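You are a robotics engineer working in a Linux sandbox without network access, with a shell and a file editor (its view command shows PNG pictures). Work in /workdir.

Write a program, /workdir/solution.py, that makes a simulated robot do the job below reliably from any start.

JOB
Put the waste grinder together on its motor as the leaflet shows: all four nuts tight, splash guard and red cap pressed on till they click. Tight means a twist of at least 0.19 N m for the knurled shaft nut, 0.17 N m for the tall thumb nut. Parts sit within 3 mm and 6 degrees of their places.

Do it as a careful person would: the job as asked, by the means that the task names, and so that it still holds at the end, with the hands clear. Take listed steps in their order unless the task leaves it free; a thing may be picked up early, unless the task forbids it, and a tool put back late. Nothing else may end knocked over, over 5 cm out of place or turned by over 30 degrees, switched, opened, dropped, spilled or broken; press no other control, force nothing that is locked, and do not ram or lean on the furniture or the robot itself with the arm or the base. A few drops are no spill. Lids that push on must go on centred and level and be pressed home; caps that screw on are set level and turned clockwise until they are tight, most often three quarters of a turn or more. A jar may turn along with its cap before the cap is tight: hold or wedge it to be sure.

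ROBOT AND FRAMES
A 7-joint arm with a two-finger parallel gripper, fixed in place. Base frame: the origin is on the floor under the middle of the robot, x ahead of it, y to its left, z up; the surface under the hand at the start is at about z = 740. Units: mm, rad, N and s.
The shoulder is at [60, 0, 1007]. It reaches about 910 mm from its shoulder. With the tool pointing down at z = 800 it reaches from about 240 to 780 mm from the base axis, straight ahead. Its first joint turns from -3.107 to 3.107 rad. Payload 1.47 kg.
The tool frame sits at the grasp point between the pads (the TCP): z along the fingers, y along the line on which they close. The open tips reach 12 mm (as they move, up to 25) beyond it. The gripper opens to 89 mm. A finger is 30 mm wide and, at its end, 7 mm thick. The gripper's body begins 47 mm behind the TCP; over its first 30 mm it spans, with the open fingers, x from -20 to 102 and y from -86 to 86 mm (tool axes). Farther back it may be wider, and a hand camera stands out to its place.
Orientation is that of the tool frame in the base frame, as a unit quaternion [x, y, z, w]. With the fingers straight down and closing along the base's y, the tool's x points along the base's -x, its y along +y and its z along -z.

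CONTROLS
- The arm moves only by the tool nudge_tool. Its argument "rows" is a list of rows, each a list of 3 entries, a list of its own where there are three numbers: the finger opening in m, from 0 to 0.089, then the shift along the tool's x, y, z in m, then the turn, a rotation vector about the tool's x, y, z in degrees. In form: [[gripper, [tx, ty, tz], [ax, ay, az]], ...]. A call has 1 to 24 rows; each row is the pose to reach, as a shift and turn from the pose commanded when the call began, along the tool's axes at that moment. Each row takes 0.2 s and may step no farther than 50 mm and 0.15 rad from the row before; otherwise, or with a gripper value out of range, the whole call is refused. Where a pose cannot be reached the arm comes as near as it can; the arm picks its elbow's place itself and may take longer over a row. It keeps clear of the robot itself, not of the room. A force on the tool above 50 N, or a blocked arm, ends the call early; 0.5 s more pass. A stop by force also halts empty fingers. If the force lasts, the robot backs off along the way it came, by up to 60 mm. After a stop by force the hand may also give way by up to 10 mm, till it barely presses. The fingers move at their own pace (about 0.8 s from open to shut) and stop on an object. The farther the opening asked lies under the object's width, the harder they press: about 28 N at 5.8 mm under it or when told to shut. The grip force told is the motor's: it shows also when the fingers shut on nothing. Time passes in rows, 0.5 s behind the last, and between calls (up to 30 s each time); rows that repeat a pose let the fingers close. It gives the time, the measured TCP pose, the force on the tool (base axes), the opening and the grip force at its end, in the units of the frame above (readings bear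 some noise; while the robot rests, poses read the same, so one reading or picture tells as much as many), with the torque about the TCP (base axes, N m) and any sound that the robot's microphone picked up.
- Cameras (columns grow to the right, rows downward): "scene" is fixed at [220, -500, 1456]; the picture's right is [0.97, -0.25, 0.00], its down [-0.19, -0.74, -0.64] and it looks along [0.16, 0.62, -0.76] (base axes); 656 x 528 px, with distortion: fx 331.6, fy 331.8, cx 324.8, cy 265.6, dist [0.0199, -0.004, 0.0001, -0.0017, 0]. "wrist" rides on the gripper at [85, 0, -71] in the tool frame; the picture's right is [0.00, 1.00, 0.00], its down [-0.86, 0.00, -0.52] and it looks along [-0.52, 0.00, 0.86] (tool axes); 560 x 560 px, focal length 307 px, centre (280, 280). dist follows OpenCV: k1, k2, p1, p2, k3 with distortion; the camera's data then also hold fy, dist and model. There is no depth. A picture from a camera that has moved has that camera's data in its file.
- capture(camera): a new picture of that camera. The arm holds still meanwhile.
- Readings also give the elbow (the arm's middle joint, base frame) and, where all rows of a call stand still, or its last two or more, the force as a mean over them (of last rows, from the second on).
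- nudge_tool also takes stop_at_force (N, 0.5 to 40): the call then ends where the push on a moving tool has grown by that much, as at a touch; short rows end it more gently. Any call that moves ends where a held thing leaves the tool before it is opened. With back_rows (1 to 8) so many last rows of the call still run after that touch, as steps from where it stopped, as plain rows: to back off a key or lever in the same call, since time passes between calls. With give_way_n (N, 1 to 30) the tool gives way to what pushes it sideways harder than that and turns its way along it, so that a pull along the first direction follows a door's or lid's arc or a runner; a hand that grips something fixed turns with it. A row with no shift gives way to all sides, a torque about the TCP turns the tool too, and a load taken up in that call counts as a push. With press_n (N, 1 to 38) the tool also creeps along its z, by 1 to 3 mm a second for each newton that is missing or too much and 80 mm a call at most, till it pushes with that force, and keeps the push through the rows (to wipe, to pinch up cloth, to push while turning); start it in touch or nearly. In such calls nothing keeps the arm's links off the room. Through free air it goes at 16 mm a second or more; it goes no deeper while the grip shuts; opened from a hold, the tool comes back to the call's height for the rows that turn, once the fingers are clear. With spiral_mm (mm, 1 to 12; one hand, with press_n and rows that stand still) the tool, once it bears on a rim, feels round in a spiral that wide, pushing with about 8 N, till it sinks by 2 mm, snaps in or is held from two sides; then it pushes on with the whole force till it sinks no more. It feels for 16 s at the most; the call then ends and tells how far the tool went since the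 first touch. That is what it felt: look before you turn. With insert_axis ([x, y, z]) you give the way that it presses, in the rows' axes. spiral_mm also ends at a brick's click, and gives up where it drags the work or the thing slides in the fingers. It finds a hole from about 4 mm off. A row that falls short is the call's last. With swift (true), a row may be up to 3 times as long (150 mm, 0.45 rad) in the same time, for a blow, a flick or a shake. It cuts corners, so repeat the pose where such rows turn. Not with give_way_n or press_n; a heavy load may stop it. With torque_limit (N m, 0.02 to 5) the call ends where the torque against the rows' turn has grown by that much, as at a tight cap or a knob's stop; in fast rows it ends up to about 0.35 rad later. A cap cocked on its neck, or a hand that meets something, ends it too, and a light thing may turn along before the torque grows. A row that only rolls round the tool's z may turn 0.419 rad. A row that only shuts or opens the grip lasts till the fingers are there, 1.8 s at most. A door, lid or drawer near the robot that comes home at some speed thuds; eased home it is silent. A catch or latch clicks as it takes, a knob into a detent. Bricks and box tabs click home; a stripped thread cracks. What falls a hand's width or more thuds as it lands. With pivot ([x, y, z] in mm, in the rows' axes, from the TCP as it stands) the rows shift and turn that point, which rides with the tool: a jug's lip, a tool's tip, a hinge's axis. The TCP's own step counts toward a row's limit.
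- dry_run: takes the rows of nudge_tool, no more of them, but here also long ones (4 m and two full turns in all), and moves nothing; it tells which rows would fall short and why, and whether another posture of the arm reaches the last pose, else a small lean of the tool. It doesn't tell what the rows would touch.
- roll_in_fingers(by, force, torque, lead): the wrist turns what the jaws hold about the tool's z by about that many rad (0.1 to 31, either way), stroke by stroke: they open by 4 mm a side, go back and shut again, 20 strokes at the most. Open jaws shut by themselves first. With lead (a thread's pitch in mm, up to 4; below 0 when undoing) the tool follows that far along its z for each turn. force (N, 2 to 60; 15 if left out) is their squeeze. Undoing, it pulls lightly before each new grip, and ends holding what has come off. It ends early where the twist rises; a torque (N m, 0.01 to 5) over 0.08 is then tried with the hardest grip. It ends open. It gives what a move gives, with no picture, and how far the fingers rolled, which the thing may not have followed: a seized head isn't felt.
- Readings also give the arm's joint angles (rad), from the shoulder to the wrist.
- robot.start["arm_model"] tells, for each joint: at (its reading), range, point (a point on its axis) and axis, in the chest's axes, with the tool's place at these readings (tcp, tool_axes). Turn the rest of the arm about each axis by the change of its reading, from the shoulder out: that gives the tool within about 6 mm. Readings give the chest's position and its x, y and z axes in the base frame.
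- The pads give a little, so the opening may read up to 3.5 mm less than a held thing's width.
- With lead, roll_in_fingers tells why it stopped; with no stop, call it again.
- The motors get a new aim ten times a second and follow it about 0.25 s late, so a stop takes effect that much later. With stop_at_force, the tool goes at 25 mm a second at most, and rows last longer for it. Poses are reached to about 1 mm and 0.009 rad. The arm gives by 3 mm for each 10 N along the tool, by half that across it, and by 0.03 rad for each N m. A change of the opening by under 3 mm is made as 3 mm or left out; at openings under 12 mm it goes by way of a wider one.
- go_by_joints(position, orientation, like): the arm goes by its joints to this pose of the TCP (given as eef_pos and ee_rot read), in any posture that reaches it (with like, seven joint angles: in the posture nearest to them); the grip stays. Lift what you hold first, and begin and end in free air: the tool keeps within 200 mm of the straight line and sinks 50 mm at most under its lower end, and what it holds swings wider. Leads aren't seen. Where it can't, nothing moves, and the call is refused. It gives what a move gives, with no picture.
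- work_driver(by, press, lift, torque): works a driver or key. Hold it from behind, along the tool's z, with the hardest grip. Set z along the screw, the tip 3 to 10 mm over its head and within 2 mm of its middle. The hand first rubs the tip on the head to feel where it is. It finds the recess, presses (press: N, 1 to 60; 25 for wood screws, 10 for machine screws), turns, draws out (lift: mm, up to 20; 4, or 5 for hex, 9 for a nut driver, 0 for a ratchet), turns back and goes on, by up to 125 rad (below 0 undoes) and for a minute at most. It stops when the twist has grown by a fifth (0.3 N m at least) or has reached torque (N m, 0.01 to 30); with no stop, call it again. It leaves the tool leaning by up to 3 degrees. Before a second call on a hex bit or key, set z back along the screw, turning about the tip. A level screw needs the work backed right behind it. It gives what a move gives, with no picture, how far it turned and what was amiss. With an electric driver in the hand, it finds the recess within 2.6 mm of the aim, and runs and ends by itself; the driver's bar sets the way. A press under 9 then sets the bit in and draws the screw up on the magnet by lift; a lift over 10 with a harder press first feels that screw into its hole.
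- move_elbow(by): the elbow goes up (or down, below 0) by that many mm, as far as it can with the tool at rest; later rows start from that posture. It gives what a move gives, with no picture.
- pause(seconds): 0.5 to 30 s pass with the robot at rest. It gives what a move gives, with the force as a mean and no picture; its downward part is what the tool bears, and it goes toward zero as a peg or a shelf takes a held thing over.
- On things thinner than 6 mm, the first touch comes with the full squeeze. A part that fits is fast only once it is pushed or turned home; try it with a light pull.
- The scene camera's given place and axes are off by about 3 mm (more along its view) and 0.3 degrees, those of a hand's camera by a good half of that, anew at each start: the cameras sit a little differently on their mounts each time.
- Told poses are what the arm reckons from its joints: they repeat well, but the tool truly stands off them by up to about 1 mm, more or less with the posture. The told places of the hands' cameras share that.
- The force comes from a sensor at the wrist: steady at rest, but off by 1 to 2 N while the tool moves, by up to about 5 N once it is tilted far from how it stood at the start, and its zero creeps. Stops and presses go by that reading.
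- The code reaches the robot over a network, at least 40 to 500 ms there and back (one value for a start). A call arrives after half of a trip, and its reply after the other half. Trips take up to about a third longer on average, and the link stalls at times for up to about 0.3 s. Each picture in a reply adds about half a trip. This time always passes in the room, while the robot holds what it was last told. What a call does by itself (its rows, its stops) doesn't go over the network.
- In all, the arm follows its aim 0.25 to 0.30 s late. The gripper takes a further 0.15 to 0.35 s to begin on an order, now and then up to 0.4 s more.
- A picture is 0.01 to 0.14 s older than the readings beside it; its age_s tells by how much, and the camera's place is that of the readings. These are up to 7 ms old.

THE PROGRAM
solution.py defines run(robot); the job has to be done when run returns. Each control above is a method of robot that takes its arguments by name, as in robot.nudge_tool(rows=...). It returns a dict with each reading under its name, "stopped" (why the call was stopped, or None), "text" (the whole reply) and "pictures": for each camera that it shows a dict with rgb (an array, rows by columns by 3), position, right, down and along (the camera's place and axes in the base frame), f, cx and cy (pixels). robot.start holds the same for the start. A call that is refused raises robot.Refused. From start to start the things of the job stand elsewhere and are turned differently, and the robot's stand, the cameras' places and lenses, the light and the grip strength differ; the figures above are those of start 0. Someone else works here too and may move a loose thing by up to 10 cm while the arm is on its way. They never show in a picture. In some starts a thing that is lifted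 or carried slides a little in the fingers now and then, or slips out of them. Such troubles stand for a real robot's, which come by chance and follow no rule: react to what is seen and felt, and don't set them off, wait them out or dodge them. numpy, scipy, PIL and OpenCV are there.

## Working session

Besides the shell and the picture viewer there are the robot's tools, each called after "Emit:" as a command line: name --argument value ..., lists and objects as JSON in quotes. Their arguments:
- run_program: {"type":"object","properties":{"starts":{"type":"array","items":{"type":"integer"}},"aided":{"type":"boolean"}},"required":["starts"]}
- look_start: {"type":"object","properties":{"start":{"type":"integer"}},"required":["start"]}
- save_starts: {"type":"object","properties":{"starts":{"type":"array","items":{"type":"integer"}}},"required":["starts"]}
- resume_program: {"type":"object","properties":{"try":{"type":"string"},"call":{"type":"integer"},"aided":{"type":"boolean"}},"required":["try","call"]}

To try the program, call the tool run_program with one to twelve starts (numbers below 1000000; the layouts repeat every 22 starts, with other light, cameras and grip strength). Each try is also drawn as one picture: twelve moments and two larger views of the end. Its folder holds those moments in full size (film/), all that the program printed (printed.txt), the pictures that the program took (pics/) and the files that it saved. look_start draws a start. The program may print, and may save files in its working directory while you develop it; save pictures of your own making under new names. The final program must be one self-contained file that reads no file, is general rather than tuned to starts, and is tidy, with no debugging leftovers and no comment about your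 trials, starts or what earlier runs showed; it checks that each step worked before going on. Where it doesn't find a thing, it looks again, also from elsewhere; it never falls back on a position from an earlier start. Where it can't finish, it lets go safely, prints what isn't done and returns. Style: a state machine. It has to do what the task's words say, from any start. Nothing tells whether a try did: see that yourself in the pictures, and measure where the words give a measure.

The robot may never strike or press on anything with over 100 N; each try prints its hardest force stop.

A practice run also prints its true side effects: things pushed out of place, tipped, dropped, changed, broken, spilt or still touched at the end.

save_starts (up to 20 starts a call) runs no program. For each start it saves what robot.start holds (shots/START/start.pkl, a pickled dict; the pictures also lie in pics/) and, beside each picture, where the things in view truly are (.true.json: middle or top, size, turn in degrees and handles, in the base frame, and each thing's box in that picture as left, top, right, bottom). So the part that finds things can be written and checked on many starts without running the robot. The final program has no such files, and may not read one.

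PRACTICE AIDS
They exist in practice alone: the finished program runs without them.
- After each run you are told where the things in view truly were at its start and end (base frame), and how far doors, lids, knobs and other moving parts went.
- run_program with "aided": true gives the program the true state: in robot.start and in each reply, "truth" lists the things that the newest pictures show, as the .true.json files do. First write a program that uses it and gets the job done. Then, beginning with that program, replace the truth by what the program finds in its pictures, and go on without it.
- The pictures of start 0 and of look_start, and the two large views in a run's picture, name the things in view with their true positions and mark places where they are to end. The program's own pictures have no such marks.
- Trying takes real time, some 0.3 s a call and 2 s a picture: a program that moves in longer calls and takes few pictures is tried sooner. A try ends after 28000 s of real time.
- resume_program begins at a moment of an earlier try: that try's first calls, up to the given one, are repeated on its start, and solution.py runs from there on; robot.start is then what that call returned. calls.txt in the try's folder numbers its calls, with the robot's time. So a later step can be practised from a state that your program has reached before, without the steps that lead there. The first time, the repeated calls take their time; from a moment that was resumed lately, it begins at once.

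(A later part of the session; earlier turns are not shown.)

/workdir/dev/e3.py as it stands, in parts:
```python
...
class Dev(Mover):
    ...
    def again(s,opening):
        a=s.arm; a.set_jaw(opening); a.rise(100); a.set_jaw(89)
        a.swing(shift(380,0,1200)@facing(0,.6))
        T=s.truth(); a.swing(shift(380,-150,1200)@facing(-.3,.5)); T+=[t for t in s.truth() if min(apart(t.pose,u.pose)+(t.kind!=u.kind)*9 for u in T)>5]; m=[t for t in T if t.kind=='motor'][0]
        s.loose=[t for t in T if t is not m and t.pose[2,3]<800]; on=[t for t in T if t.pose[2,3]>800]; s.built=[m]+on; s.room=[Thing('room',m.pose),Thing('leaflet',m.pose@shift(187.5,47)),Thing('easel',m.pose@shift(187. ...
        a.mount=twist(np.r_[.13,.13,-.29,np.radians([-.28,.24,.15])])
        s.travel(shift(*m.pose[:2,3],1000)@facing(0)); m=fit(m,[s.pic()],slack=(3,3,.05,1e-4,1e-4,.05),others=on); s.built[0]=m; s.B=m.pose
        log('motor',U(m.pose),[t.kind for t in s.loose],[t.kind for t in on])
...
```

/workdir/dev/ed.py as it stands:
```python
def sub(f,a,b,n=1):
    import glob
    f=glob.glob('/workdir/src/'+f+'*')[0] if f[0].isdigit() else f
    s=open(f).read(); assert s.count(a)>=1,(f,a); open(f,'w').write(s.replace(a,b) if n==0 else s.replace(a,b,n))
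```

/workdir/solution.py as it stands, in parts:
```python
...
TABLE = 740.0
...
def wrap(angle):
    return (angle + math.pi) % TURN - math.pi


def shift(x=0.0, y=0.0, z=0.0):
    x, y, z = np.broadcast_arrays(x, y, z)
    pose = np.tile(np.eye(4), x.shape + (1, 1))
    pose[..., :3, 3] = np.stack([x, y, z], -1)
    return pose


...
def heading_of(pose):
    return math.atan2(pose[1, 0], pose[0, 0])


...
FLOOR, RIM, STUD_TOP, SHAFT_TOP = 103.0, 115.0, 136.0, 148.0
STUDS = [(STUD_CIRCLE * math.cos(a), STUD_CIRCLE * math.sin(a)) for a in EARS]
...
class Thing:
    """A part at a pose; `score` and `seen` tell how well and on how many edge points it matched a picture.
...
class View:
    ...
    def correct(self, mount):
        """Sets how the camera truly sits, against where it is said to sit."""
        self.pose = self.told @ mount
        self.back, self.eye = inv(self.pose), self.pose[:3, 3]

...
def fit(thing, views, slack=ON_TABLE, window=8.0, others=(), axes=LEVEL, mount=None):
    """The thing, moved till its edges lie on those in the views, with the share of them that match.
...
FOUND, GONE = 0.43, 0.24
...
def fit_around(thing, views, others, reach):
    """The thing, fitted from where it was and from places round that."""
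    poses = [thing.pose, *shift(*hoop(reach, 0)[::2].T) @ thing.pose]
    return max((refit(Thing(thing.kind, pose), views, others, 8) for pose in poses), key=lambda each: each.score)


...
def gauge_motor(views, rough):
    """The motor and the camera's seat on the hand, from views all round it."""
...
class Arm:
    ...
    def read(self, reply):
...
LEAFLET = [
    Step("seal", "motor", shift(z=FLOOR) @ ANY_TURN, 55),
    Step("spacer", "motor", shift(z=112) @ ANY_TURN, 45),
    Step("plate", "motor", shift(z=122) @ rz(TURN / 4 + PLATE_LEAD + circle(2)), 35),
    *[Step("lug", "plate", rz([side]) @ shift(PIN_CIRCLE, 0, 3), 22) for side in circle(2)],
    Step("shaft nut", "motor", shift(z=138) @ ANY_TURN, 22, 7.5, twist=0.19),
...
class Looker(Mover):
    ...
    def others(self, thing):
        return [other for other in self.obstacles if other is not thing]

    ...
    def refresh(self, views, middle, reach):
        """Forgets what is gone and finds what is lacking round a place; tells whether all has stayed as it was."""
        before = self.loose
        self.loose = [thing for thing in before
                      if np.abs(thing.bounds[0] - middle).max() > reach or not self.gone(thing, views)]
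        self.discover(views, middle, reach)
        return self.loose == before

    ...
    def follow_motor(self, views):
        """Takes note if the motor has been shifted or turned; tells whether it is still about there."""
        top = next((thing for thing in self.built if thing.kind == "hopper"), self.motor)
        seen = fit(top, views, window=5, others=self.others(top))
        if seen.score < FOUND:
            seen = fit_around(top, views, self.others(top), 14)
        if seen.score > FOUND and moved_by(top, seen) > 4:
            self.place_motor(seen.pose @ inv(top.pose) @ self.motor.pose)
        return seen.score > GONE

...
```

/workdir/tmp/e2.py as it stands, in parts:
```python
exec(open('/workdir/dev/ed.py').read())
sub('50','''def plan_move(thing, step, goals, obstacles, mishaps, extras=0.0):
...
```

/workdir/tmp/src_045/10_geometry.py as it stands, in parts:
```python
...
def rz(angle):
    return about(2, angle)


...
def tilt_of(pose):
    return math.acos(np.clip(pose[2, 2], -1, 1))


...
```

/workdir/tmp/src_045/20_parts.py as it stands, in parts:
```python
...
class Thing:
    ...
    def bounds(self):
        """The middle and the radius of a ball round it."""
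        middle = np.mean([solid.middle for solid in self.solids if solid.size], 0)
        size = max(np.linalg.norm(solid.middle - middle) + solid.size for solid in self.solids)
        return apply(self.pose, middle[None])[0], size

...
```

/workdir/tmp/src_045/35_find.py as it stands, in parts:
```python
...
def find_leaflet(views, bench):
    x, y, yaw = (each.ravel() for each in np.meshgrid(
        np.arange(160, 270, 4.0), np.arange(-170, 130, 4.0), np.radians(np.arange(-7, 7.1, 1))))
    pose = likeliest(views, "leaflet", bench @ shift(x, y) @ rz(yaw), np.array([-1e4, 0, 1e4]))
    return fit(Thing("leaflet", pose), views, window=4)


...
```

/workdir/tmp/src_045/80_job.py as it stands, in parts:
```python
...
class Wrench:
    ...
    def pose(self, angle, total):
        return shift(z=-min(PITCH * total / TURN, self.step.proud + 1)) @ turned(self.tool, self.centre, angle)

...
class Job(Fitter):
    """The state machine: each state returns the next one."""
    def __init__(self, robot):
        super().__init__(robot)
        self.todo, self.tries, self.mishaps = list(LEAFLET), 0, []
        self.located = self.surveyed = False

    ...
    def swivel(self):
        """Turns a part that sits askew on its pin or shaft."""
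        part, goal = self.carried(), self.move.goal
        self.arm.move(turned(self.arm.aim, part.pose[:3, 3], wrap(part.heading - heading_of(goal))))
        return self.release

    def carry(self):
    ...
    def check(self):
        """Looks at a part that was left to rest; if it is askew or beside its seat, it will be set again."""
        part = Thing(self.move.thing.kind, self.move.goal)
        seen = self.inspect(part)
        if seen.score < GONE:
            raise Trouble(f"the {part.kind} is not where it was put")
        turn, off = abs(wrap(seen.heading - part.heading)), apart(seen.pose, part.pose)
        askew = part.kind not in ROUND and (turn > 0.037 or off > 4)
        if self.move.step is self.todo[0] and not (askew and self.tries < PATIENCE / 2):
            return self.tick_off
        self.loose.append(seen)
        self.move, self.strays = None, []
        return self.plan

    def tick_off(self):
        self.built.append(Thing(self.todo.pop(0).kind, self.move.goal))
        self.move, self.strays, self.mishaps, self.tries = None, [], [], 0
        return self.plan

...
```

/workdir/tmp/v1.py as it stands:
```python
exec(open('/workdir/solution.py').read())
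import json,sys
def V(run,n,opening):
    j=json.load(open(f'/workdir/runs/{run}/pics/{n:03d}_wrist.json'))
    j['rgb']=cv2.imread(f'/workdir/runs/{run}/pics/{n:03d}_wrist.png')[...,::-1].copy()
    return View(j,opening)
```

View /workdir/tmp/a.png

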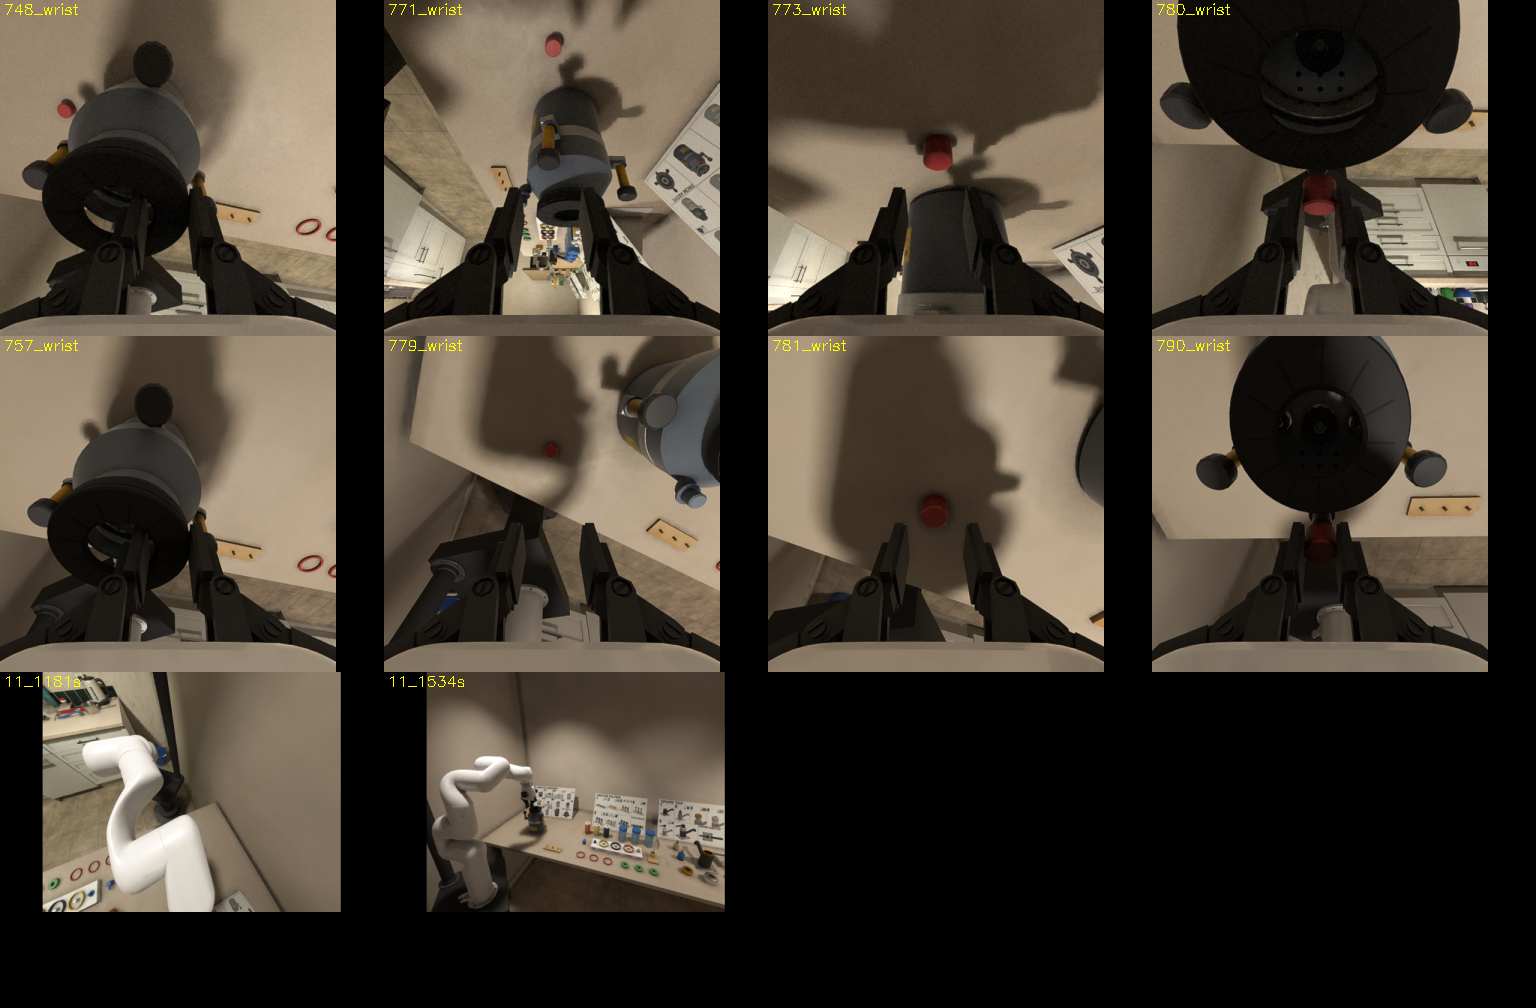

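```bash
cd /workdir && for d in runs/045_*; do echo -n "$(grep -c -E '^ *[0-9]* *swivel' $d/log.txt) "; done; echo; cat > tmp/e1.py <<'E'
exec(open('/workdir/dev/ed.py').read())
sub('70','''        seen = fit(top, views, window=5, others=self.others(top))
        if seen.score < FOUND:
            seen = fit_around(top, views, self.others(top), 14)
''','''        others = self.others(top)
        seen = fit(top, views, window=5, others=others)
        if seen.score < FOUND:
            fits = fit(top, views, window=20, others=others), fit_around(top, views, others, 14)
            seen = max(fits, key=lambda each: each.score)
''')
sub('80','''        self.todo, self.tries, self.mishaps = list(LEAFLET), 0, []
''','''        self.todo, self.tries, self.swivels, self.mishaps = list(LEAFLET), 0, 0, []
''')
sub('80','''wrap(part.heading - heading_of(goal))))
''','''wrap(part.heading - heading_of(goal))))
        self.swivels += 1
''')
sub('80','''        """Looks at a part that was left to rest; if it is askew or beside its seat, it will be set again."""
''','''        """Looks at a part that was left to rest; if it is askew or beside its seat, it will be set again.

        Swivelling a lug can take the plate along, so a small error is put up with the more, the oftener it was tried.
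        """
''')
sub('80','''(turn > 0.037 or off > 4)''','''(turn > min(0.037 + 0.015 * self.swivels, 0.08) or off > 4)''')
sub('80','''self.move, self.strays, self.mishaps, self.tries = None, [], [], 0''','''self.move, self.strays, self.mishaps, self.tries, self.swivels = None, [], [], 0, 0''')
E
python3 tmp/e1.py && sed -i 's/Swivelling a lug can take the plate along, so a small error is put up with the more, the oftener it was tried./Swivelling a lug can take the plate along, so each swivel widens the error that is let pass./' src/80_job.py && ./build.sh && diff tmp/solution_046.py solution.py; awk 'length>120' solution.py | wc -l
cat > tmp/v6.py <<'E'
exec(open('/workdir/tmp/v1.py').read())
import glob,os
run='046_start179'
motor,mount=gauge_motor([V(run,n,89) for n in (14,16,19)],shift(493,150,TABLE))
ns=sorted(int(os.path.basename(f).split('_')[0]) for f in glob.glob(f'/workdir/runs/{run}/pics/*_wrist.png'))
vs=[V(run,n,35) for n in ns if n>=749][:9]
for v in vs: v.correct(mount)
class R: start=dict(eef_pos=[0,0,0],ee_rot=[0,1,0,0],contact_force=[0,0,0],moment=[0,0,0],opening=80,grasp_force=0,stopped=None,**{'joint angles':[0]*7})
J=Job(R); J.bench=motor.pose; J.room=[Thing('room',motor.pose)]
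J.built=[motor,Thing('hopper',motor.pose@shift(z=RIM))]+[Thing('thumb nut',motor.pose@shift(*STUDS[k],120)) for k in (0,1)]+[Thing(k,motor.pose@shift(z=110)) for k in ('seal','spacer','plate','lug','lug','shaft nut','ring')]
J.strays=[Thing('thumb nut',motor.pose@shift(*STUDS[2],127.5))]; J.handled={'thumb nut'}
print(J.follow_motor(vs),J.motor.pose[:2,3],math.degrees(J.motor.heading))
J.refresh(vs,(J.bench@shift(30,-30))[:3,3],440)
print([(t.kind,t.pose[:3,3].round(),round(t.score,2)) for t in J.loose])
E
python3 tmp/v6.py
```

```text
1 1 0 0 1 1 0 0 0 0 1 0 
1457c1457,1458
<         seen = fit(top, views, window=5, others=self.others(top))
---
>         others = self.others(top)
>         seen = fit(top, views, window=5, others=others)
1459c1460,1461
<             seen = fit_around(top, views, self.others(top), 14)
---
>             fits = fit(top, views, window=20, others=others), fit_around(top, views, others, 14)
>             seen = max(fits, key=lambda each: each.score)
1670c1672
<         self.todo, self.tries, self.mishaps = list(LEAFLET), 0, []
---
>         self.todo, self.tries, self.swivels, self.mishaps = list(LEAFLET), 0, 0, []
1829a1832
>         self.swivels += 1
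1900c1903,1906
<         """Looks at a part that was left to rest; if it is askew or beside its seat, it will be set again."""
---
>         """Looks at a part that was left to rest; if it is askew or beside its seat, it will be set again.
> 
>         Swivelling a lug can take the plate along, so each swivel widens the error that is let pass.
>         """
1906c1912
<         askew = part.kind not in ROUND and (turn > 0.037 or off > 4)
---
>         askew = part.kind not in ROUND and (turn > min(0.037 + 0.015 * self.swivels, 0.08) or off > 4)
1915c1921
<         self.move, self.strays, self.mishaps, self.tries = None, [], [], 0
---
>         self.move, self.strays, self.mishaps, self.tries, self.swivels = None, [], [], 0, 0
0
True [491.5425333  142.62180749] -5.846705392260208
[('guard', array([375., 403., 740.]), 0.75), ('holder', array([326., -73., 740.]), 0.77), ('thumb nut', array([455.,  69., 868.]), 0.68), ('cap', array([360.,  19., 740.]), 0.89)]
```

```bash
cd /workdir && cp solution.py tmp/solution_047.py
```

```text
(no output)
```

Emit:
run_program --starts '[191,192,193,194,195,196,197,198,200,201,202,207]' --aided false

```text
start 191: the program ran to its end; ended at 1681 s after 821 calls; force stops 0; side effects: none; picture: runs/047_start191/film.png
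truly, at the start (base frame, mm): shaft seal middle [351.0, -280.0, 744.0], turned -56.0 degrees; shaft spacer middle [33.0, -491.0, 745.0], turned -114.0 degrees; spinning plate middle [190.0, -595.0, 748.0], turned -84.0 degrees; swivel lug middle [304.0, -382.0, 746.0], turned 66.0 degrees; swivel lug middle [337.0, -334.0, 746.0], turned 121.0 degrees; grind ring middle [370.0, -635.0, 760.0], turned -147.0 degrees; grinder hopper middle [624.0, -332.0, 781.0], turned -124.0 degrees; knurled shaft nut middle [284.0, -245.0, 748.0], turned 153.0 degrees; tall thumb nut middle [139.0, -447.0, 755.0], turned 127.0 degrees; tall thumb nut middle [68.0, -550.0, 751.0], turned -150.0 degrees; tall thumb nut middle [300.0, -486.0, 750.0], turned 91.0 degrees; splash guard middle [453.0, -154.0, 748.0], turned 63.0 degrees; inlet cap middle [523.0, -83.0, 749.0], turned 121.0 degrees; grinder motor middle [429.0, -430.0, 814.0], turned -135.0 degrees; nut holder middle [164.0, -441.0, 751.0], turned -120.0 degrees
truly, at the end (base frame, mm): grind ring middle [419.0, -420.0, 863.0], turned -162.0 degrees; grinder hopper middle [425.0, -425.0, 896.0], turned -135.0 degrees; tall thumb nut middle [139.0, -447.0, 755.0], turned 127.0 degrees; tall thumb nut middle [477.0, -478.0, 888.0], turned 159.0 degrees; tall thumb nut middle [454.0, -345.0, 888.0], turned 127.0 degrees; splash guard middle [453.0, -154.0, 748.0], turned 63.0 degrees; inlet cap middle [523.0, -83.0, 749.0], turned 121.0 degrees; nut holder middle [164.0, -441.0, 751.0], turned -120.0 degrees; housing seal middle [6.0, -607.0, 743.0], turned -135.0 degrees; inlet elbow middle [95.0, -690.0, 755.0], turned -135.0 degrees; grinder motor middle [430.0, -430.0, 814.0], turned -135.0 degrees; housing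 seal middle [-56.0, -668.0, 743.0], turned -135.0 degrees; resin cartridge middle [182.0, -769.0, 795.0], turned -135.0 degrees; sediment cartridge middle [130.0, -822.0, 795.0], turned -135.0 degrees
Trouble: no way to take the thumb nut
Trouble: no way to take the thumb nut
Trouble: no way to take the thumb nut
Trouble: no way to take the thumb nut
Trouble: no way to take the thumb nut
Trouble: no way to take the thumb nut
Not done: thumb nut, guard, cap

start 192: the program ran to its end; ended at 1265 s after 744 calls; force stops 0; side effects: none; picture: runs/047_start192/film.png
truly, at the start (base frame, mm): shaft seal middle [358.0, 389.0, 744.0], turned 6.0 degrees; shaft spacer middle [529.0, 404.0, 745.0], turned 79.0 degrees; spinning plate middle [584.0, 274.0, 748.0], turned 153.0 degrees; swivel lug middle [300.0, 345.0, 746.0], turned -88.0 degrees; swivel lug middle [239.0, 576.0, 746.0], turned -165.0 degrees; grind ring middle [629.0, 453.0, 760.0], turned -48.0 degrees; grinder hopper middle [354.0, 722.0, 781.0], turned -41.0 degrees; knurled shaft nut middle [403.0, 293.0, 748.0], turned 44.0 degrees; tall thumb nut middle [255.0, 383.0, 751.0], turned 163.0 degrees; tall thumb nut middle [471.0, 325.0, 751.0], turned -83.0 degrees; tall thumb nut middle [417.0, 342.0, 750.0], turned 145.0 degrees; splash guard middle [132.0, 585.0, 748.0], turned 38.0 degrees; inlet cap middle [314.0, 563.0, 749.0], turned 146.0 degrees
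truly, at the end (base frame, mm): spinning plate middle [419.0, 490.0, 870.0], turned 138.0 degrees; swivel lug middle [392.0, 515.0, 870.0], turned 135.0 degrees; grind ring middle [420.0, 490.0, 863.0], turned -18.0 degrees; grinder hopper middle [425.0, 496.0, 896.0], turned -45.0 degrees; knurled shaft nut middle [419.0, 490.0, 886.0], turned 60.0 degrees; tall thumb nut middle [454.0, 416.0, 888.0], turned 80.0 degrees; tall thumb nut middle [345.0, 525.0, 888.0], turned -50.0 degrees; splash guard middle [420.0, 491.0, 935.0], turned 22.0 degrees; inlet cap middle [373.0, 444.0, 923.0], turned 57.0 degrees; grinder motor middle [430.0, 500.0, 814.0], turned -45.0 degrees; nut holder middle [462.0, 214.0, 751.0], turned -45.0 degrees; leaflet middle [674.0, 719.0, 873.0], turned -45.0 degrees
The grinder is together.

start 193: the program ran to its end; ended at 1128 s after 591 calls; force stops 1, the hardest at 50 N; side effects: none; picture: runs/047_start193/film.png
truly, at the start (base frame, mm): shaft seal middle [258.0, 444.0, 744.0], turned -7.0 degrees; shaft spacer middle [412.0, 190.0, 745.0], turned 37.0 degrees; spinning plate middle [571.0, 274.0, 748.0], turned -45.0 degrees; swivel lug middle [298.0, 392.0, 746.0], turned -77.0 degrees; swivel lug middle [317.0, 514.0, 746.0], turned 102.0 degrees; grind ring middle [696.0, 355.0, 760.0], turned -68.0 degrees; grinder hopper middle [362.0, 656.0, 781.0], turned -40.0 degrees; knurled shaft nut middle [399.0, 272.0, 748.0], turned -78.0 degrees; tall thumb nut middle [658.0, 183.0, 751.0], turned -100.0 degrees; tall thumb nut middle [571.0, 81.0, 750.0], turned -136.0 degrees; tall thumb nut middle [546.0, 209.0, 750.0], turned 30.0 degrees; splash guard middle [182.0, 548.0, 748.0],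 turned -56.0 degrees; inlet cap middle [365.0, 341.0, 749.0], turned -29.0 degrees; nut holder middle [497.0, 179.0, 751.0], turned -45.0 degrees; housing seal middle [642.0, 41.0, 743.0], turned -45.0 degrees
truly, at the end (base frame, mm): spinning plate middle [448.0, 448.0, 870.0], turned -37.0 degrees; swivel lug middle [418.0, 471.0, 870.0], turned 149.0 degrees; swivel lug middle [360.0, 499.0, 747.0], turned -73.0 degrees; grind ring middle [696.0, 355.0, 760.0], turned -68.0 degrees; grinder hopper middle [409.0, 657.0, 781.0], turned -36.0 degrees; knurled shaft nut middle [399.0, 272.0, 748.0], turned -78.0 degrees; tall thumb nut middle [658.0, 183.0, 751.0], turned -100.0 degrees; tall thumb nut middle [571.0, 81.0, 750.0], turned -136.0 degrees; tall thumb nut middle [546.0, 209.0, 750.0], turned 30.0 degrees; splash guard middle [182.0, 548.0, 748.0], turned -56.0 degrees; inlet cap middle [365.0, 341.0, 749.0], turned -29.0 degrees; grinder motor middle [456.0, 460.0, 814.0], turned -36.0 degrees; leaflet middle [721.0, 667.0, 873.0], turned -46.0 degrees
Trouble: stopped while lifting: stopped in row 6: the held thing left the tool; the commanded pose is now the measured one
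Trouble: stopped on the way: stopped in row 3: the held thing left the tool; the commanded pose is now the measured one
Trouble: stopped while lifting: stopped in row 3: the held thing left the tool; the commanded pose is now the measured one
Trouble: the lug is not in the fingers
Trouble: the lug is not in the fingers
Trouble: something is in the way over the lug
Trouble: the lug is not in the fingers
Trouble: the fingers met something by the lug
Trouble: the lug is not in the fingers
Trouble: the lug is not in the fingers
Trouble: something is in the way over the lug
Not done: lug, shaft nut, ring, hopper, thumb nut, thumb nut, thumb nut, guard, cap

start 194: the program ran to its end; ended at 1235 s after 720 calls; force stops 0; side effects: none; picture: runs/047_start194/film.png
truly, at the start (base frame, mm): shaft seal middle [287.0, 430.0, 744.0], turned 121.0 degrees; shaft spacer middle [312.0, 558.0, 745.0], turned -112.0 degrees; spinning plate middle [487.0, 82.0, 748.0], turned 91.0 degrees; swivel lug middle [621.0, 270.0, 746.0], turned -127.0 degrees; swivel lug middle [314.0, 272.0, 746.0], turned 60.0 degrees; grind ring middle [444.0, -66.0, 760.0], turned -82.0 degrees; grinder hopper middle [568.0, 491.0, 781.0], turned -84.0 degrees; knurled shaft nut middle [556.0, -44.0, 748.0], turned -40.0 degrees; tall thumb nut middle [375.0, 227.0, 751.0], turned 141.0 degrees; tall thumb nut middle [355.0, 145.0, 750.0], turned -159.0 degrees; tall thumb nut middle [294.0, 188.0, 750.0], turned -159.0 degrees; splash guard middle [387.0, 463.0, 748.0], turned -33.0 degrees; inlet cap middle [646.0, 179.0, 749.0], turned -158.0 degrees; grinder motor middle [507.0, 250.0, 814.0], turned -90.0 degrees; nut holder middle [328.0, 25.0, 751.0], turned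 -90.0 degrees; resin cartridge middle [573.0, -165.0, 795.0], turned -90.0 degrees
truly, at the end (base frame, mm): spinning plate middle [493.0, 250.0, 870.0], turned 90.0 degrees; swivel lug middle [493.0, 213.0, 870.0], turned -91.0 degrees; swivel lug middle [494.0, 287.0, 870.0], turned 90.0 degrees; grinder hopper middle [501.0, 250.0, 896.0], turned -90.0 degrees; knurled shaft nut middle [493.0, 250.0, 886.0], turned 32.0 degrees; tall thumb nut middle [465.0, 327.0, 888.0], turned 80.0 degrees; tall thumb nut middle [575.0, 250.0, 888.0], turned -37.0 degrees; tall thumb nut middle [465.0, 173.0, 888.0], turned -33.0 degrees; splash guard middle [494.0, 250.0, 935.0], turned -46.0 degrees; inlet cap middle [428.0, 250.0, 923.0], turned 128.0 degrees; grinder motor middle [508.0, 250.0, 814.0], turned -90.0 degrees; nut holder middle [328.0, 25.0, 751.0], turned -90.0 degrees; leaflet middle [802.0, 192.0, 873.0], turned -91.0 degrees
Trouble: the spacer is not in the fingers
Trouble: stopped while lifting: stopped in row 2: the held thing left the tool; the commanded pose is now the measured one
The grinder is together.

start 195: the program ran to its end; ended at 1259 s after 743 calls; force stops 0; side effects: none; picture: runs/047_start195/film.png
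truly, at the start (base frame, mm): shaft seal middle [493.0, 64.0, 744.0], turned 89.0 degrees; shaft spacer middle [426.0, -36.0, 745.0], turned -133.0 degrees; spinning plate middle [548.0, -210.0, 748.0], turned -90.0 degrees; swivel lug middle [428.0, 96.0, 746.0], turned 128.0 degrees; swivel lug middle [446.0, 40.0, 746.0], turned 91.0 degrees; grind ring middle [720.0, -204.0, 760.0], turned -85.0 degrees; grinder hopper middle [637.0, 201.0, 781.0], turned -7.0 degrees; knurled shaft nut middle [450.0, -117.0, 748.0], turned 62.0 degrees; tall thumb nut middle [529.0, -324.0, 750.0], turned -132.0 degrees; tall thumb nut middle [557.0, -122.0, 751.0], turned -6.0 degrees; tall thumb nut middle [456.0, -37.0, 750.0], turned -143.0 degrees; splash guard middle [386.0, 272.0, 748.0], turned -27.0 degrees; inlet cap middle [487.0, 222.0, 749.0], turned 140.0 degrees; grinder motor middle [607.0, 0.0, 814.0], turned -90.0 degrees; nut holder middle [428.0, -225.0, 751.0], turned -90.0 degrees
truly, at the end (base frame, mm): spinning plate middle [593.0, 0.0, 870.0], turned -91.0 degrees; swivel lug middle [593.0, 38.0, 870.0], turned 91.0 degrees; swivel lug middle [592.0, -38.0, 870.0], turned -91.0 degrees; grinder hopper middle [601.0, 0.0, 896.0], turned -90.0 degrees; knurled shaft nut middle [593.0, 0.0, 886.0], turned -147.0 degrees; tall thumb nut middle [565.0, 77.0, 888.0], turned 176.0 degrees; tall thumb nut middle [564.0, -77.0, 888.0], turned -27.0 degrees; tall thumb nut middle [675.0, 0.0, 888.0], turned -3.0 degrees; splash guard middle [593.0, 0.0, 935.0], turned -44.0 degrees; inlet cap middle [527.0, 0.0, 923.0], turned 110.0 degrees; grinder motor middle [607.0, 0.0, 814.0], turned -90.0 degrees; nut holder middle [428.0, -225.0, 751.0], turned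 -90.0 degrees; leaflet middle [920.0, 0.0, 873.0], turned -90.0 degrees
Trouble: the seal does not go onto its seat
The grinder is together.

start 196: the program ran to its end; ended at 1253 s after 688 calls; force stops 0; side effects: none; picture: runs/047_start196/film.png
truly, at the start (base frame, mm): shaft seal middle [197.0, 417.0, 744.0], turned -123.0 degrees; shaft spacer middle [336.0, 209.0, 745.0], turned 9.0 degrees; spinning plate middle [576.0, 160.0, 748.0], turned -48.0 degrees; swivel lug middle [307.0, 389.0, 746.0], turned 36.0 degrees; swivel lug middle [348.0, 340.0, 746.0], turned -46.0 degrees; grind ring middle [685.0, 299.0, 760.0], turned -35.0 degrees; grinder hopper middle [314.0, 611.0, 781.0], turned -45.0 degrees; knurled shaft nut middle [224.0, 486.0, 748.0], turned 10.0 degrees; tall thumb nut middle [278.0, 327.0, 751.0], turned 161.0 degrees; tall thumb nut middle [546.0, 293.0, 751.0], turned -52.0 degrees; tall thumb nut middle [473.0, 227.0, 751.0], turned 170.0 degrees; splash guard middle [122.0, 531.0, 748.0], turned 102.0 degrees; inlet cap middle [406.0, 280.0, 749.0], turned 96.0 degrees; grinder motor middle [430.0, 430.0, 814.0], turned -45.0 degrees
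truly, at the end (base frame, mm): spinning plate middle [419.0, 419.0, 870.0], turned -46.0 degrees; swivel lug middle [394.0, 446.0, 870.0], turned 132.0 degrees; swivel lug middle [445.0, 392.0, 870.0], turned -47.0 degrees; grinder hopper middle [425.0, 425.0, 896.0], turned -45.0 degrees; knurled shaft nut middle [419.0, 419.0, 886.0], turned 40.0 degrees; tall thumb nut middle [454.0, 345.0, 888.0], turned 92.0 degrees; tall thumb nut middle [345.0, 454.0, 888.0], turned -166.0 degrees; tall thumb nut middle [478.0, 477.0, 888.0], turned -36.0 degrees; splash guard middle [420.0, 420.0, 935.0], turned 87.0 degrees; inlet cap middle [373.0, 374.0, 923.0], turned 125.0 degrees; grinder motor middle [430.0, 430.0, 814.0], turned -45.0 degrees; nut holder middle [462.0, 144.0, 751.0], turned -45.0 degrees; leaflet middle [593.0, 671.0, 873.0], turned -39.0 degrees
The grinder is together.

start 197: the program ran to its end; ended at 1429 s after 726 calls; force stops 0; side effects: none; picture: runs/047_start197/film.png
truly, at the start (base frame, mm): shaft seal middle [329.0, 415.0, 744.0], turned 71.0 degrees; shaft spacer middle [443.0, 273.0, 745.0], turned -69.0 degrees; spinning plate middle [506.0, -35.0, 748.0], turned -141.0 degrees; swivel lug middle [353.0, 306.0, 746.0], turned -116.0 degrees; swivel lug middle [436.0, 116.0, 746.0], turned 97.0 degrees; grind ring middle [666.0, -63.0, 760.0], turned -88.0 degrees; grinder hopper middle [632.0, 362.0, 781.0], turned -102.0 degrees; knurled shaft nut middle [341.0, 259.0, 748.0], turned 65.0 degrees; tall thumb nut middle [702.0, 101.0, 751.0], turned 33.0 degrees; tall thumb nut middle [545.0, -187.0, 751.0], turned 63.0 degrees; tall thumb nut middle [383.0, 121.0, 750.0], turned 121.0 degrees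; splash guard middle [450.0, 380.0, 748.0], turned -150.0 degrees; inlet cap middle [354.0, 195.0, 749.0], turned 97.0 degrees; grinder motor middle [557.0, 150.0, 814.0], turned -90.0 degrees; nut holder middle [378.0, -75.0, 751.0], turned -90.0 degrees
truly, at the end (base frame, mm): spinning plate middle [542.0, 151.0, 870.0], turned -90.0 degrees; swivel lug middle [542.0, 189.0, 870.0], turned 91.0 degrees; swivel lug middle [542.0, 114.0, 870.0], turned -92.0 degrees; grinder hopper middle [550.0, 151.0, 896.0], turned -89.0 degrees; knurled shaft nut middle [542.0, 151.0, 886.0], turned 82.0 degrees; tall thumb nut middle [516.0, 73.0, 888.0], turned -29.0 degrees; tall thumb nut middle [624.0, 153.0, 888.0], turned 40.0 degrees; tall thumb nut middle [512.0, 227.0, 888.0], turned 71.0 degrees; splash guard middle [543.0, 151.0, 935.0], turned -180.0 degrees; inlet cap middle [477.0, 150.0, 923.0], turned 67.0 degrees; grinder motor middle [557.0, 151.0, 814.0], turned -89.0 degrees; nut holder middle [378.0, -75.0, 751.0], turned -90.0 degrees; leaflet middle [871.0, 30.0, 873.0], turned -92.0 degrees
The grinder is together.

start 198: the program ran to its end; ended at 1203 s after 764 calls; force stops 0; side effects: none; picture: runs/047_start198/film.png
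truly, at the start (base frame, mm): shaft seal middle [294.0, 265.0, 744.0], turned -108.0 degrees; shaft spacer middle [276.0, -207.0, 745.0], turned -5.0 degrees; spinning plate middle [449.0, -269.0, 748.0], turned 83.0 degrees; swivel lug middle [370.0, 162.0, 746.0], turned 48.0 degrees; swivel lug middle [423.0, -143.0, 746.0], turned -17.0 degrees; grind ring middle [672.0, -250.0, 760.0], turned 107.0 degrees; grinder hopper middle [560.0, 254.0, 781.0], turned -87.0 degrees; knurled shaft nut middle [632.0, -73.0, 748.0], turned 90.0 degrees; tall thumb nut middle [276.0, 98.0, 750.0], turned -141.0 degrees; tall thumb nut middle [332.0, -300.0, 751.0], turned -174.0 degrees; tall thumb nut middle [363.0, 53.0, 751.0], turned 147.0 degrees; splash guard middle [395.0, 275.0, 748.0], turned 111.0 degrees; inlet cap middle [349.0, -70.0, 749.0], turned 41.0 degrees; grinder motor middle [507.0, 50.0, 814.0], turned -90.0 degrees; nut holder middle [328.0, -175.0, 751.0], turned -90.0 degrees
truly, at the end (base frame, mm): spinning plate middle [492.0, 50.0, 870.0], turned 90.0 degrees; swivel lug middle [492.0, 13.0, 870.0], turned -92.0 degrees; swivel lug middle [492.0, 88.0, 870.0], turned 90.0 degrees; grinder hopper middle [500.0, 50.0, 896.0], turned -91.0 degrees; knurled shaft nut middle [492.0, 50.0, 886.0], turned -149.0 degrees; tall thumb nut middle [463.0, -27.0, 888.0], turned -6.0 degrees; tall thumb nut middle [574.0, 49.0, 888.0], turned -23.0 degrees; tall thumb nut middle [465.0, 128.0, 888.0], turned 168.0 degrees; splash guard middle [493.0, 50.0, 935.0], turned 96.0 degrees; inlet cap middle [427.0, 50.0, 923.0], turned 117.0 degrees; grinder motor middle [507.0, 50.0, 814.0], turned -91.0 degrees; nut holder middle [328.0, -175.0, 751.0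], turned -90.0 degrees; leaflet middle [776.0, 97.0, 873.0], turned -88.0 degrees
The grinder is together.

start 200: the program ran to its end; ended at 1153 s after 691 calls; force stops 0; side effects: none; picture: runs/047_start200/film.png
truly, at the start (base frame, mm): shaft seal middle [329.0, 266.0, 744.0], turned 47.0 degrees; shaft spacer middle [378.0, 236.0, 745.0], turned -125.0 degrees; spinning plate middle [581.0, 199.0, 748.0], turned 150.0 degrees; swivel lug middle [348.0, 202.0, 746.0], turned -77.0 degrees; swivel lug middle [411.0, 279.0, 746.0], turned 13.0 degrees; grind ring middle [709.0, 285.0, 760.0], turned -128.0 degrees; grinder hopper middle [306.0, 611.0, 781.0], turned 66.0 degrees; knurled shaft nut middle [585.0, 432.0, 748.0], turned -32.0 degrees; tall thumb nut middle [295.0, 352.0, 750.0], turned 171.0 degrees; tall thumb nut middle [529.0, 306.0, 750.0], turned 137.0 degrees; tall thumb nut middle [540.0, 69.0, 750.0], turned -136.0 degrees; splash guard middle [163.0, 462.0, 748.0], turned -77.0 degrees; inlet cap middle [246.0, 406.0, 749.0], turned 34.0 degrees; grinder motor middle [430.0, 430.0, 814.0], turned -45.0 degrees; nut holder middle [462.0, 144.0, 751.0], turned -45.0 degrees
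truly, at the end (base frame, mm): spinning plate middle [419.0, 419.0, 870.0], turned 136.0 degrees; swivel lug middle [392.0, 445.0, 870.0], turned 136.0 degrees; swivel lug middle [446.0, 393.0, 870.0], turned -45.0 degrees; grinder hopper middle [425.0, 425.0, 896.0], turned -45.0 degrees; knurled shaft nut middle [419.0, 419.0, 886.0], turned 55.0 degrees; tall thumb nut middle [345.0, 454.0, 888.0], turned -97.0 degrees; tall thumb nut middle [478.0, 477.0, 888.0], turned -3.0 degrees; tall thumb nut middle [454.0, 345.0, 888.0], turned 130.0 degrees; splash guard middle [420.0, 420.0, 935.0], turned -106.0 degrees; inlet cap middle [373.0, 373.0, 923.0], turned 5.0 degrees; grinder motor middle [430.0, 430.0, 814.0], turned -45.0 degrees; nut holder middle [462.0, 144.0, 751.0], turned -45.0 degrees; leaflet middle [656.0, 643.0, 873.0], turned -41.0 degrees
The grinder is together.

start 201: the program ran to its end; ended at 1200 s after 714 calls; force stops 0; side effects: none; picture: runs/047_start201/film.png
truly, at the start (base frame, mm): shaft seal middle [310.0, 183.0, 744.0], turned -11.0 degrees; shaft spacer middle [321.0, 279.0, 745.0], turned 95.0 degrees; spinning plate middle [444.0, -57.0, 748.0], turned -91.0 degrees; swivel lug middle [290.0, 379.0, 746.0], turned -95.0 degrees; swivel lug middle [369.0, 199.0, 746.0], turned 8.0 degrees; grind ring middle [608.0, -79.0, 760.0], turned -113.0 degrees; grinder hopper middle [577.0, 396.0, 781.0], turned -78.0 degrees; knurled shaft nut middle [621.0, 33.0, 748.0], turned -59.0 degrees; tall thumb nut middle [328.0, 67.0, 750.0], turned -168.0 degrees; tall thumb nut middle [342.0, -206.0, 750.0], turned 168.0 degrees; tall thumb nut middle [260.0, -202.0, 750.0], turned -99.0 degrees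; splash guard middle [379.0, 403.0, 748.0], turned 39.0 degrees; inlet cap middle [363.0, 18.0, 749.0], turned 8.0 degrees; grinder motor middle [507.0, 150.0, 814.0], turned -90.0 degrees; nut holder middle [328.0, -75.0, 751.0], turned -90.0 degrees
truly, at the end (base frame, mm): spinning plate middle [493.0, 150.0, 870.0], turned -92.0 degrees; swivel lug middle [494.0, 187.0, 870.0], turned 90.0 degrees; swivel lug middle [492.0, 113.0, 870.0], turned -92.0 degrees; grinder hopper middle [501.0, 150.0, 896.0], turned -90.0 degrees; knurled shaft nut middle [493.0, 150.0, 886.0], turned -32.0 degrees; tall thumb nut middle [465.0, 73.0, 888.0], turned -21.0 degrees; tall thumb nut middle [575.0, 150.0, 888.0], turned -8.0 degrees; tall thumb nut middle [465.0, 227.0, 888.0], turned 133.0 degrees; splash guard middle [494.0, 150.0, 935.0], turned 40.0 degrees; inlet cap middle [428.0, 151.0, 923.0], turned -67.0 degrees; grinder motor middle [508.0, 150.0, 814.0], turned -90.0 degrees; nut holder middle [328.0, -75.0, 751.0], turned -90.0 degrees; leaflet middle [800.0, 225.0, 873.0], turned -93.0 degrees
Trouble: the fingers met something by the plate
Trouble: the thumb nut met something on its way down
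The grinder is together.

start 202: the program ran to its end; ended at 1510 s after 887 calls; force stops 0; side effects: none; picture: runs/047_start202/film.png
truly, at the start (base frame, mm): shaft seal middle [286.0, 420.0, 744.0], turned -50.0 degrees; shaft spacer middle [338.0, 148.0, 745.0], turned -109.0 degrees; spinning plate middle [470.0, 66.0, 748.0], turned 0.0 degrees; swivel lug middle [372.0, 210.0, 746.0], turned -81.0 degrees; swivel lug middle [377.0, 389.0, 746.0], turned 74.0 degrees; grind ring middle [608.0, -37.0, 760.0], turned -104.0 degrees; grinder hopper middle [596.0, 463.0, 781.0], turned 5.0 degrees; knurled shaft nut middle [267.0, 51.0, 748.0], turned 97.0 degrees; tall thumb nut middle [350.0, 289.0, 750.0], turned 28.0 degrees; tall thumb nut middle [374.0, 216.0, 760.0], turned 87.0 degrees; tall thumb nut middle [481.0, -65.0, 751.0], turned -39.0 degrees; splash guard middle [398.0, 486.0, 748.0], turned -62.0 degrees; inlet cap middle [632.0, 193.0, 749.0], turned -29.0 degrees; grinder motor middle [507.0, 250.0, 814.0], turned -90.0 degrees; nut holder middle [328.0, 25.0, 751.0], turned -90.0 degrees
truly, at the end (base frame, mm): spinning plate middle [493.0, 251.0, 870.0], turned 90.0 degrees; swivel lug middle [492.0, 214.0, 870.0], turned -91.0 degrees; swivel lug middle [494.0, 289.0, 870.0], turned 88.0 degrees; grinder hopper middle [500.0, 251.0, 896.0], turned -90.0 degrees; knurled shaft nut middle [493.0, 251.0, 886.0], turned 170.0 degrees; tall thumb nut middle [575.0, 250.0, 888.0], turned -46.0 degrees; tall thumb nut middle [465.0, 328.0, 888.0], turned 159.0 degrees; tall thumb nut middle [465.0, 174.0, 888.0], turned 82.0 degrees; splash guard middle [493.0, 251.0, 935.0], turned -77.0 degrees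; inlet cap middle [427.0, 252.0, 923.0], turned -28.0 degrees; grinder motor middle [507.0, 251.0, 814.0], turned -90.0 degrees; nut holder middle [328.0, 25.0, 751.0], turned -90.0 degrees; leaflet middle [824.0, 286.0, 873.0], turned -93.0 degrees
Trouble: stopped while lifting: stopped in row 8: the held thing left the tool; the commanded pose is now the measured one
Trouble: stopped on the way: stopped in row 1: the held thing left the tool; the commanded pose is now the measured one
The grinder is together.

start 207: the program ran to its end; ended at 1301 s after 695 calls; force stops 0; side effects: none; picture: runs/047_start207/film.png
truly, at the start (base frame, mm): shaft seal middle [332.0, 345.0, 744.0], turned -143.0 degrees; shaft spacer middle [460.0, 638.0, 745.0], turned 80.0 degrees; spinning plate middle [494.0, 303.0, 748.0], turned -48.0 degrees; swivel lug middle [134.0, 443.0, 746.0], turned 27.0 degrees; swivel lug middle [257.0, 340.0, 746.0], turned -16.0 degrees; grind ring middle [664.0, 367.0, 760.0], turned -35.0 degrees; grinder hopper middle [256.0, 703.0, 781.0], turned -42.0 degrees; knurled shaft nut middle [481.0, 579.0, 748.0], turned -107.0 degrees; tall thumb nut middle [170.0, 389.0, 750.0], turned 152.0 degrees; tall thumb nut middle [542.0, 195.0, 750.0], turned 178.0 degrees; tall thumb nut middle [587.0, 459.0, 750.0], turned -166.0 degrees; splash guard middle [142.0, 586.0, 748.0], turned -68.0 degrees; inlet cap middle [230.0, 459.0, 749.0], turned -43.0 degrees; grinder motor middle [359.0, 500.0, 814.0], turned -45.0 degrees
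truly, at the end (base frame, mm): spinning plate middle [349.0, 490.0, 870.0], turned -46.0 degrees; swivel lug middle [375.0, 463.0, 870.0], turned -48.0 degrees; swivel lug middle [323.0, 517.0, 870.0], turned 136.0 degrees; grind ring middle [350.0, 490.0, 863.0], turned 11.0 degrees; grinder hopper middle [354.0, 496.0, 896.0], turned -45.0 degrees; knurled shaft nut middle [349.0, 490.0, 886.0], turned -64.0 degrees; tall thumb nut middle [407.0, 548.0, 888.0], turned -141.0 degrees; tall thumb nut middle [274.0, 525.0, 888.0], turned -171.0 degrees; tall thumb nut middle [384.0, 416.0, 888.0], turned -30.0 degrees; splash guard middle [349.0, 490.0, 935.0], turned -98.0 degrees; inlet cap middle [303.0, 444.0, 923.0], turned 167.0 degrees; grinder motor middle [359.0, 500.0, 814.0], turned -45.0 degrees; nut holder middle [391.0, 214.0, 751.0], turned -45.0 degrees; leaflet middle [635.0, 669.0, 873.0], turned -46.0 degrees
The grinder is together.
```

```bash
cd /workdir; for r in 191 193; do ls runs/047_start$r/pics | grep png | sed 's/_wrist.png//' | sort -n | tr '\n' ' '; echo; done; cat > tmp/v7.py <<'E'
exec(open('/workdir/tmp/v1.py').read())
import glob,os,pickle
np.set_printoptions(precision=2,suppress=True,linewidth=170)
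run='047_start191'
ns=sorted(int(os.path.basename(f).split('_')[0]) for f in glob.glob(f'/workdir/runs/{run}/pics/*_wrist.png'))
print(ns[:22])
motor,mount=gauge_motor([V(run,n,89) for n in ns[5:8]],shift(419.5,-420,TABLE)@rz(math.radians(-45)))
print(motor.score,motor.pose[:3,3],math.degrees(motor.heading))
vs=[V(run,n,89) for n in ns[8:17]]
for v in vs: v.correct(mount)
class R: start=dict(eef_pos=[0,0,0],ee_rot=[0,1,0,0],contact_force=[0,0,0],moment=[0,0,0],opening=80,grasp_force=0,stopped=None,**{'joint angles':[0]*7})
J=Job(R); J.bench=motor.pose; J.room=[Thing('room',motor.pose)]; J.built=[motor]
leaflet=find_leaflet(vs,J.bench); J.room+=[leaflet,Thing('easel',leaflet.pose)]
J.refresh(vs,(J.bench@shift(30,-30))[:3,3],440)
for t in J.loose: print(t.kind,t.bounds[0].round(1),round(t.score,2),round(math.degrees(tilt_of(t.pose))),round(math.degrees(t.heading)),t.leaning)
pickle.dump(([(t.kind,t.pose) for t in J.loose],[(t.kind,t.pose) for t in J.room],motor.pose,mount),open('/workdir/tmp/s191.pkl','wb'))
for t in J.loose:
    if t.kind=='thumb nut':
        for f in (J.way_aside,J.way_up):
            m=f(t); print(t.bounds[0].round(),f.__name__,m and (round(m.cost,1),m.hold))
E
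time python3 tmp/v7.py
```

```text
000 000_scene.png 004 006 009 011 014 016 019 028 030 033 035 037 040 042 044 047 052 055 060 063 073 080 085 088 100 106 111 113 125 130 135 138 151 155 158 169 174 179 181 197 201 204 215 221 225 227 234 239 241 252 334 336 346 352 356 358 367 373 377 379 394 398 400 412 497 499 514 518 520 539 543 545 555 637 639 641 643 645 647 649 651 653 658 660 664 666 670 672 677 679 687 689 691 693 695 698 700 702 704 708 711 716 718 720 722 724 726 728 730 732 736 738 742 745 749 751 755 757 759 761 763 765 767 769 771 775 778 782 784 788 790 792 794 796 798 800 802 804 808 810 815 817 821 823 827 829 833 835 843 845 847 849 851 853 855 857 859 863 865 869 871 876 878 
000 000_scene.png 003 006 009 011 014 016 019 022 024 026 029 031 033 036 038 040 044 047 059 065 070 073 085 087 089 091 093 096 098 100 102 107 112 118 123 127 130 143 148 153 155 165 167 170 172 174 176 178 180 182 186 188 196 201 205 208 221 226 230 232 241 243 245 247 249 252 254 256 258 263 267 272 276 280 283 290 292 294 296 298 300 302 304 307 310 312 317 319 327 329 331 333 336 338 340 342 344 348 350 364 369 371 375 379 381 383 385 388 390 392 394 396 399 401 406 408 412 414 418 421 428 430 432 434 436 438 440 442 444 448 450 455 457 459 461 463 465 467 469 471 474 477 481 483 490 492 494 496 498 500 502 504 507 510 512 527 531 533 540 542 544 546 549 551 553 555 557 560 564 566 568 570 572 574 576 578 580 584 586 600 604 606 621 625 627 642 
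[0, 4, 6, 9, 11, 14, 16, 19, 28, 30, 33, 35, 37, 40, 42, 44, 47, 52, 55, 60, 63, 73]
0.6445263695545879 [ 419.44 -419.72  740.  ] -45.06166808549347
hopper [ 610.2 -322.9  764.1] 0.71 0 -33 False
plate [ 189.2 -593.2  748.2] 0.74 0 96 False
ring [ 369.  -633.9  760. ] 0.6 0 0 False
guard [ 451.9 -153.4  749.5] 0.75 0 0 False
holder [ 163.1 -439.2  752.5] 0.71 0 60 False
thumb nut [ 135.4 -439.9  754. ] 0.76 95 125 True
thumb nut [ 305.7 -486.4  751.6] 0.74 82 -18 False
thumb nut [  70.2 -542.7  751.6] 0.67 82 66 False
seal [ 349.1 -278.6  744.5] 0.76 0 0 False
cap [522.4 -82.5 749.3] 0.81 0 0 False
shaft nut [ 283.1 -243.   748. ] 0.7 0 0 False
spacer [  32.8 -489.   745. ] 0.77 0 0 False
lug [ 304.1 -380.   745.5] 0.75 0 67 False
lug [ 335.3 -332.1  745.5] 0.7 0 118 False
[ 135. -440.  754.] way_aside (np.float64(2.7), Hold(width=25, level=46.8, bite=5, gap=11, aside=0.0, shut=0.0, roll=-0.26, slant=False, lean=1.0, play=4.0, cost=0.0))
[ 135. -440.  754.] way_up (np.float64(8.9), Hold(width=25, level=46.8, bite=5, gap=11, aside=0.0, shut=0.0, roll=-0.26, slant=False, lean=1.0, play=4.0, cost=0.0))
[ 306. -486.  752.] way_aside (np.float64(2.7), Hold(width=14, level=24, bite=4.5, gap=16.0, aside=0.0, shut=0.0, roll=0.0, slant=False, lean=1.0, play=4.0, cost=4))
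[ 306. -486.  752.] way_up None
[  70. -543.  752.] way_aside (np.float64(-3.5), Hold(width=25, level=46.8, bite=9.5, gap=16.0, aside=0.0, shut=0.0, roll=0.0, slant=False, lean=1.0, play=4.0, cost=0.0))
[  70. -543.  752.] way_up (np.float64(4.4), Hold(width=25, level=46.8, bite=9.5, gap=16.0, aside=0.0, shut=0.0, roll=0.0, slant=False, lean=1.0, play=4.0, cost=0.0))
real	1m3.940s
user	1m20.038s
sys	0m2.317s
```

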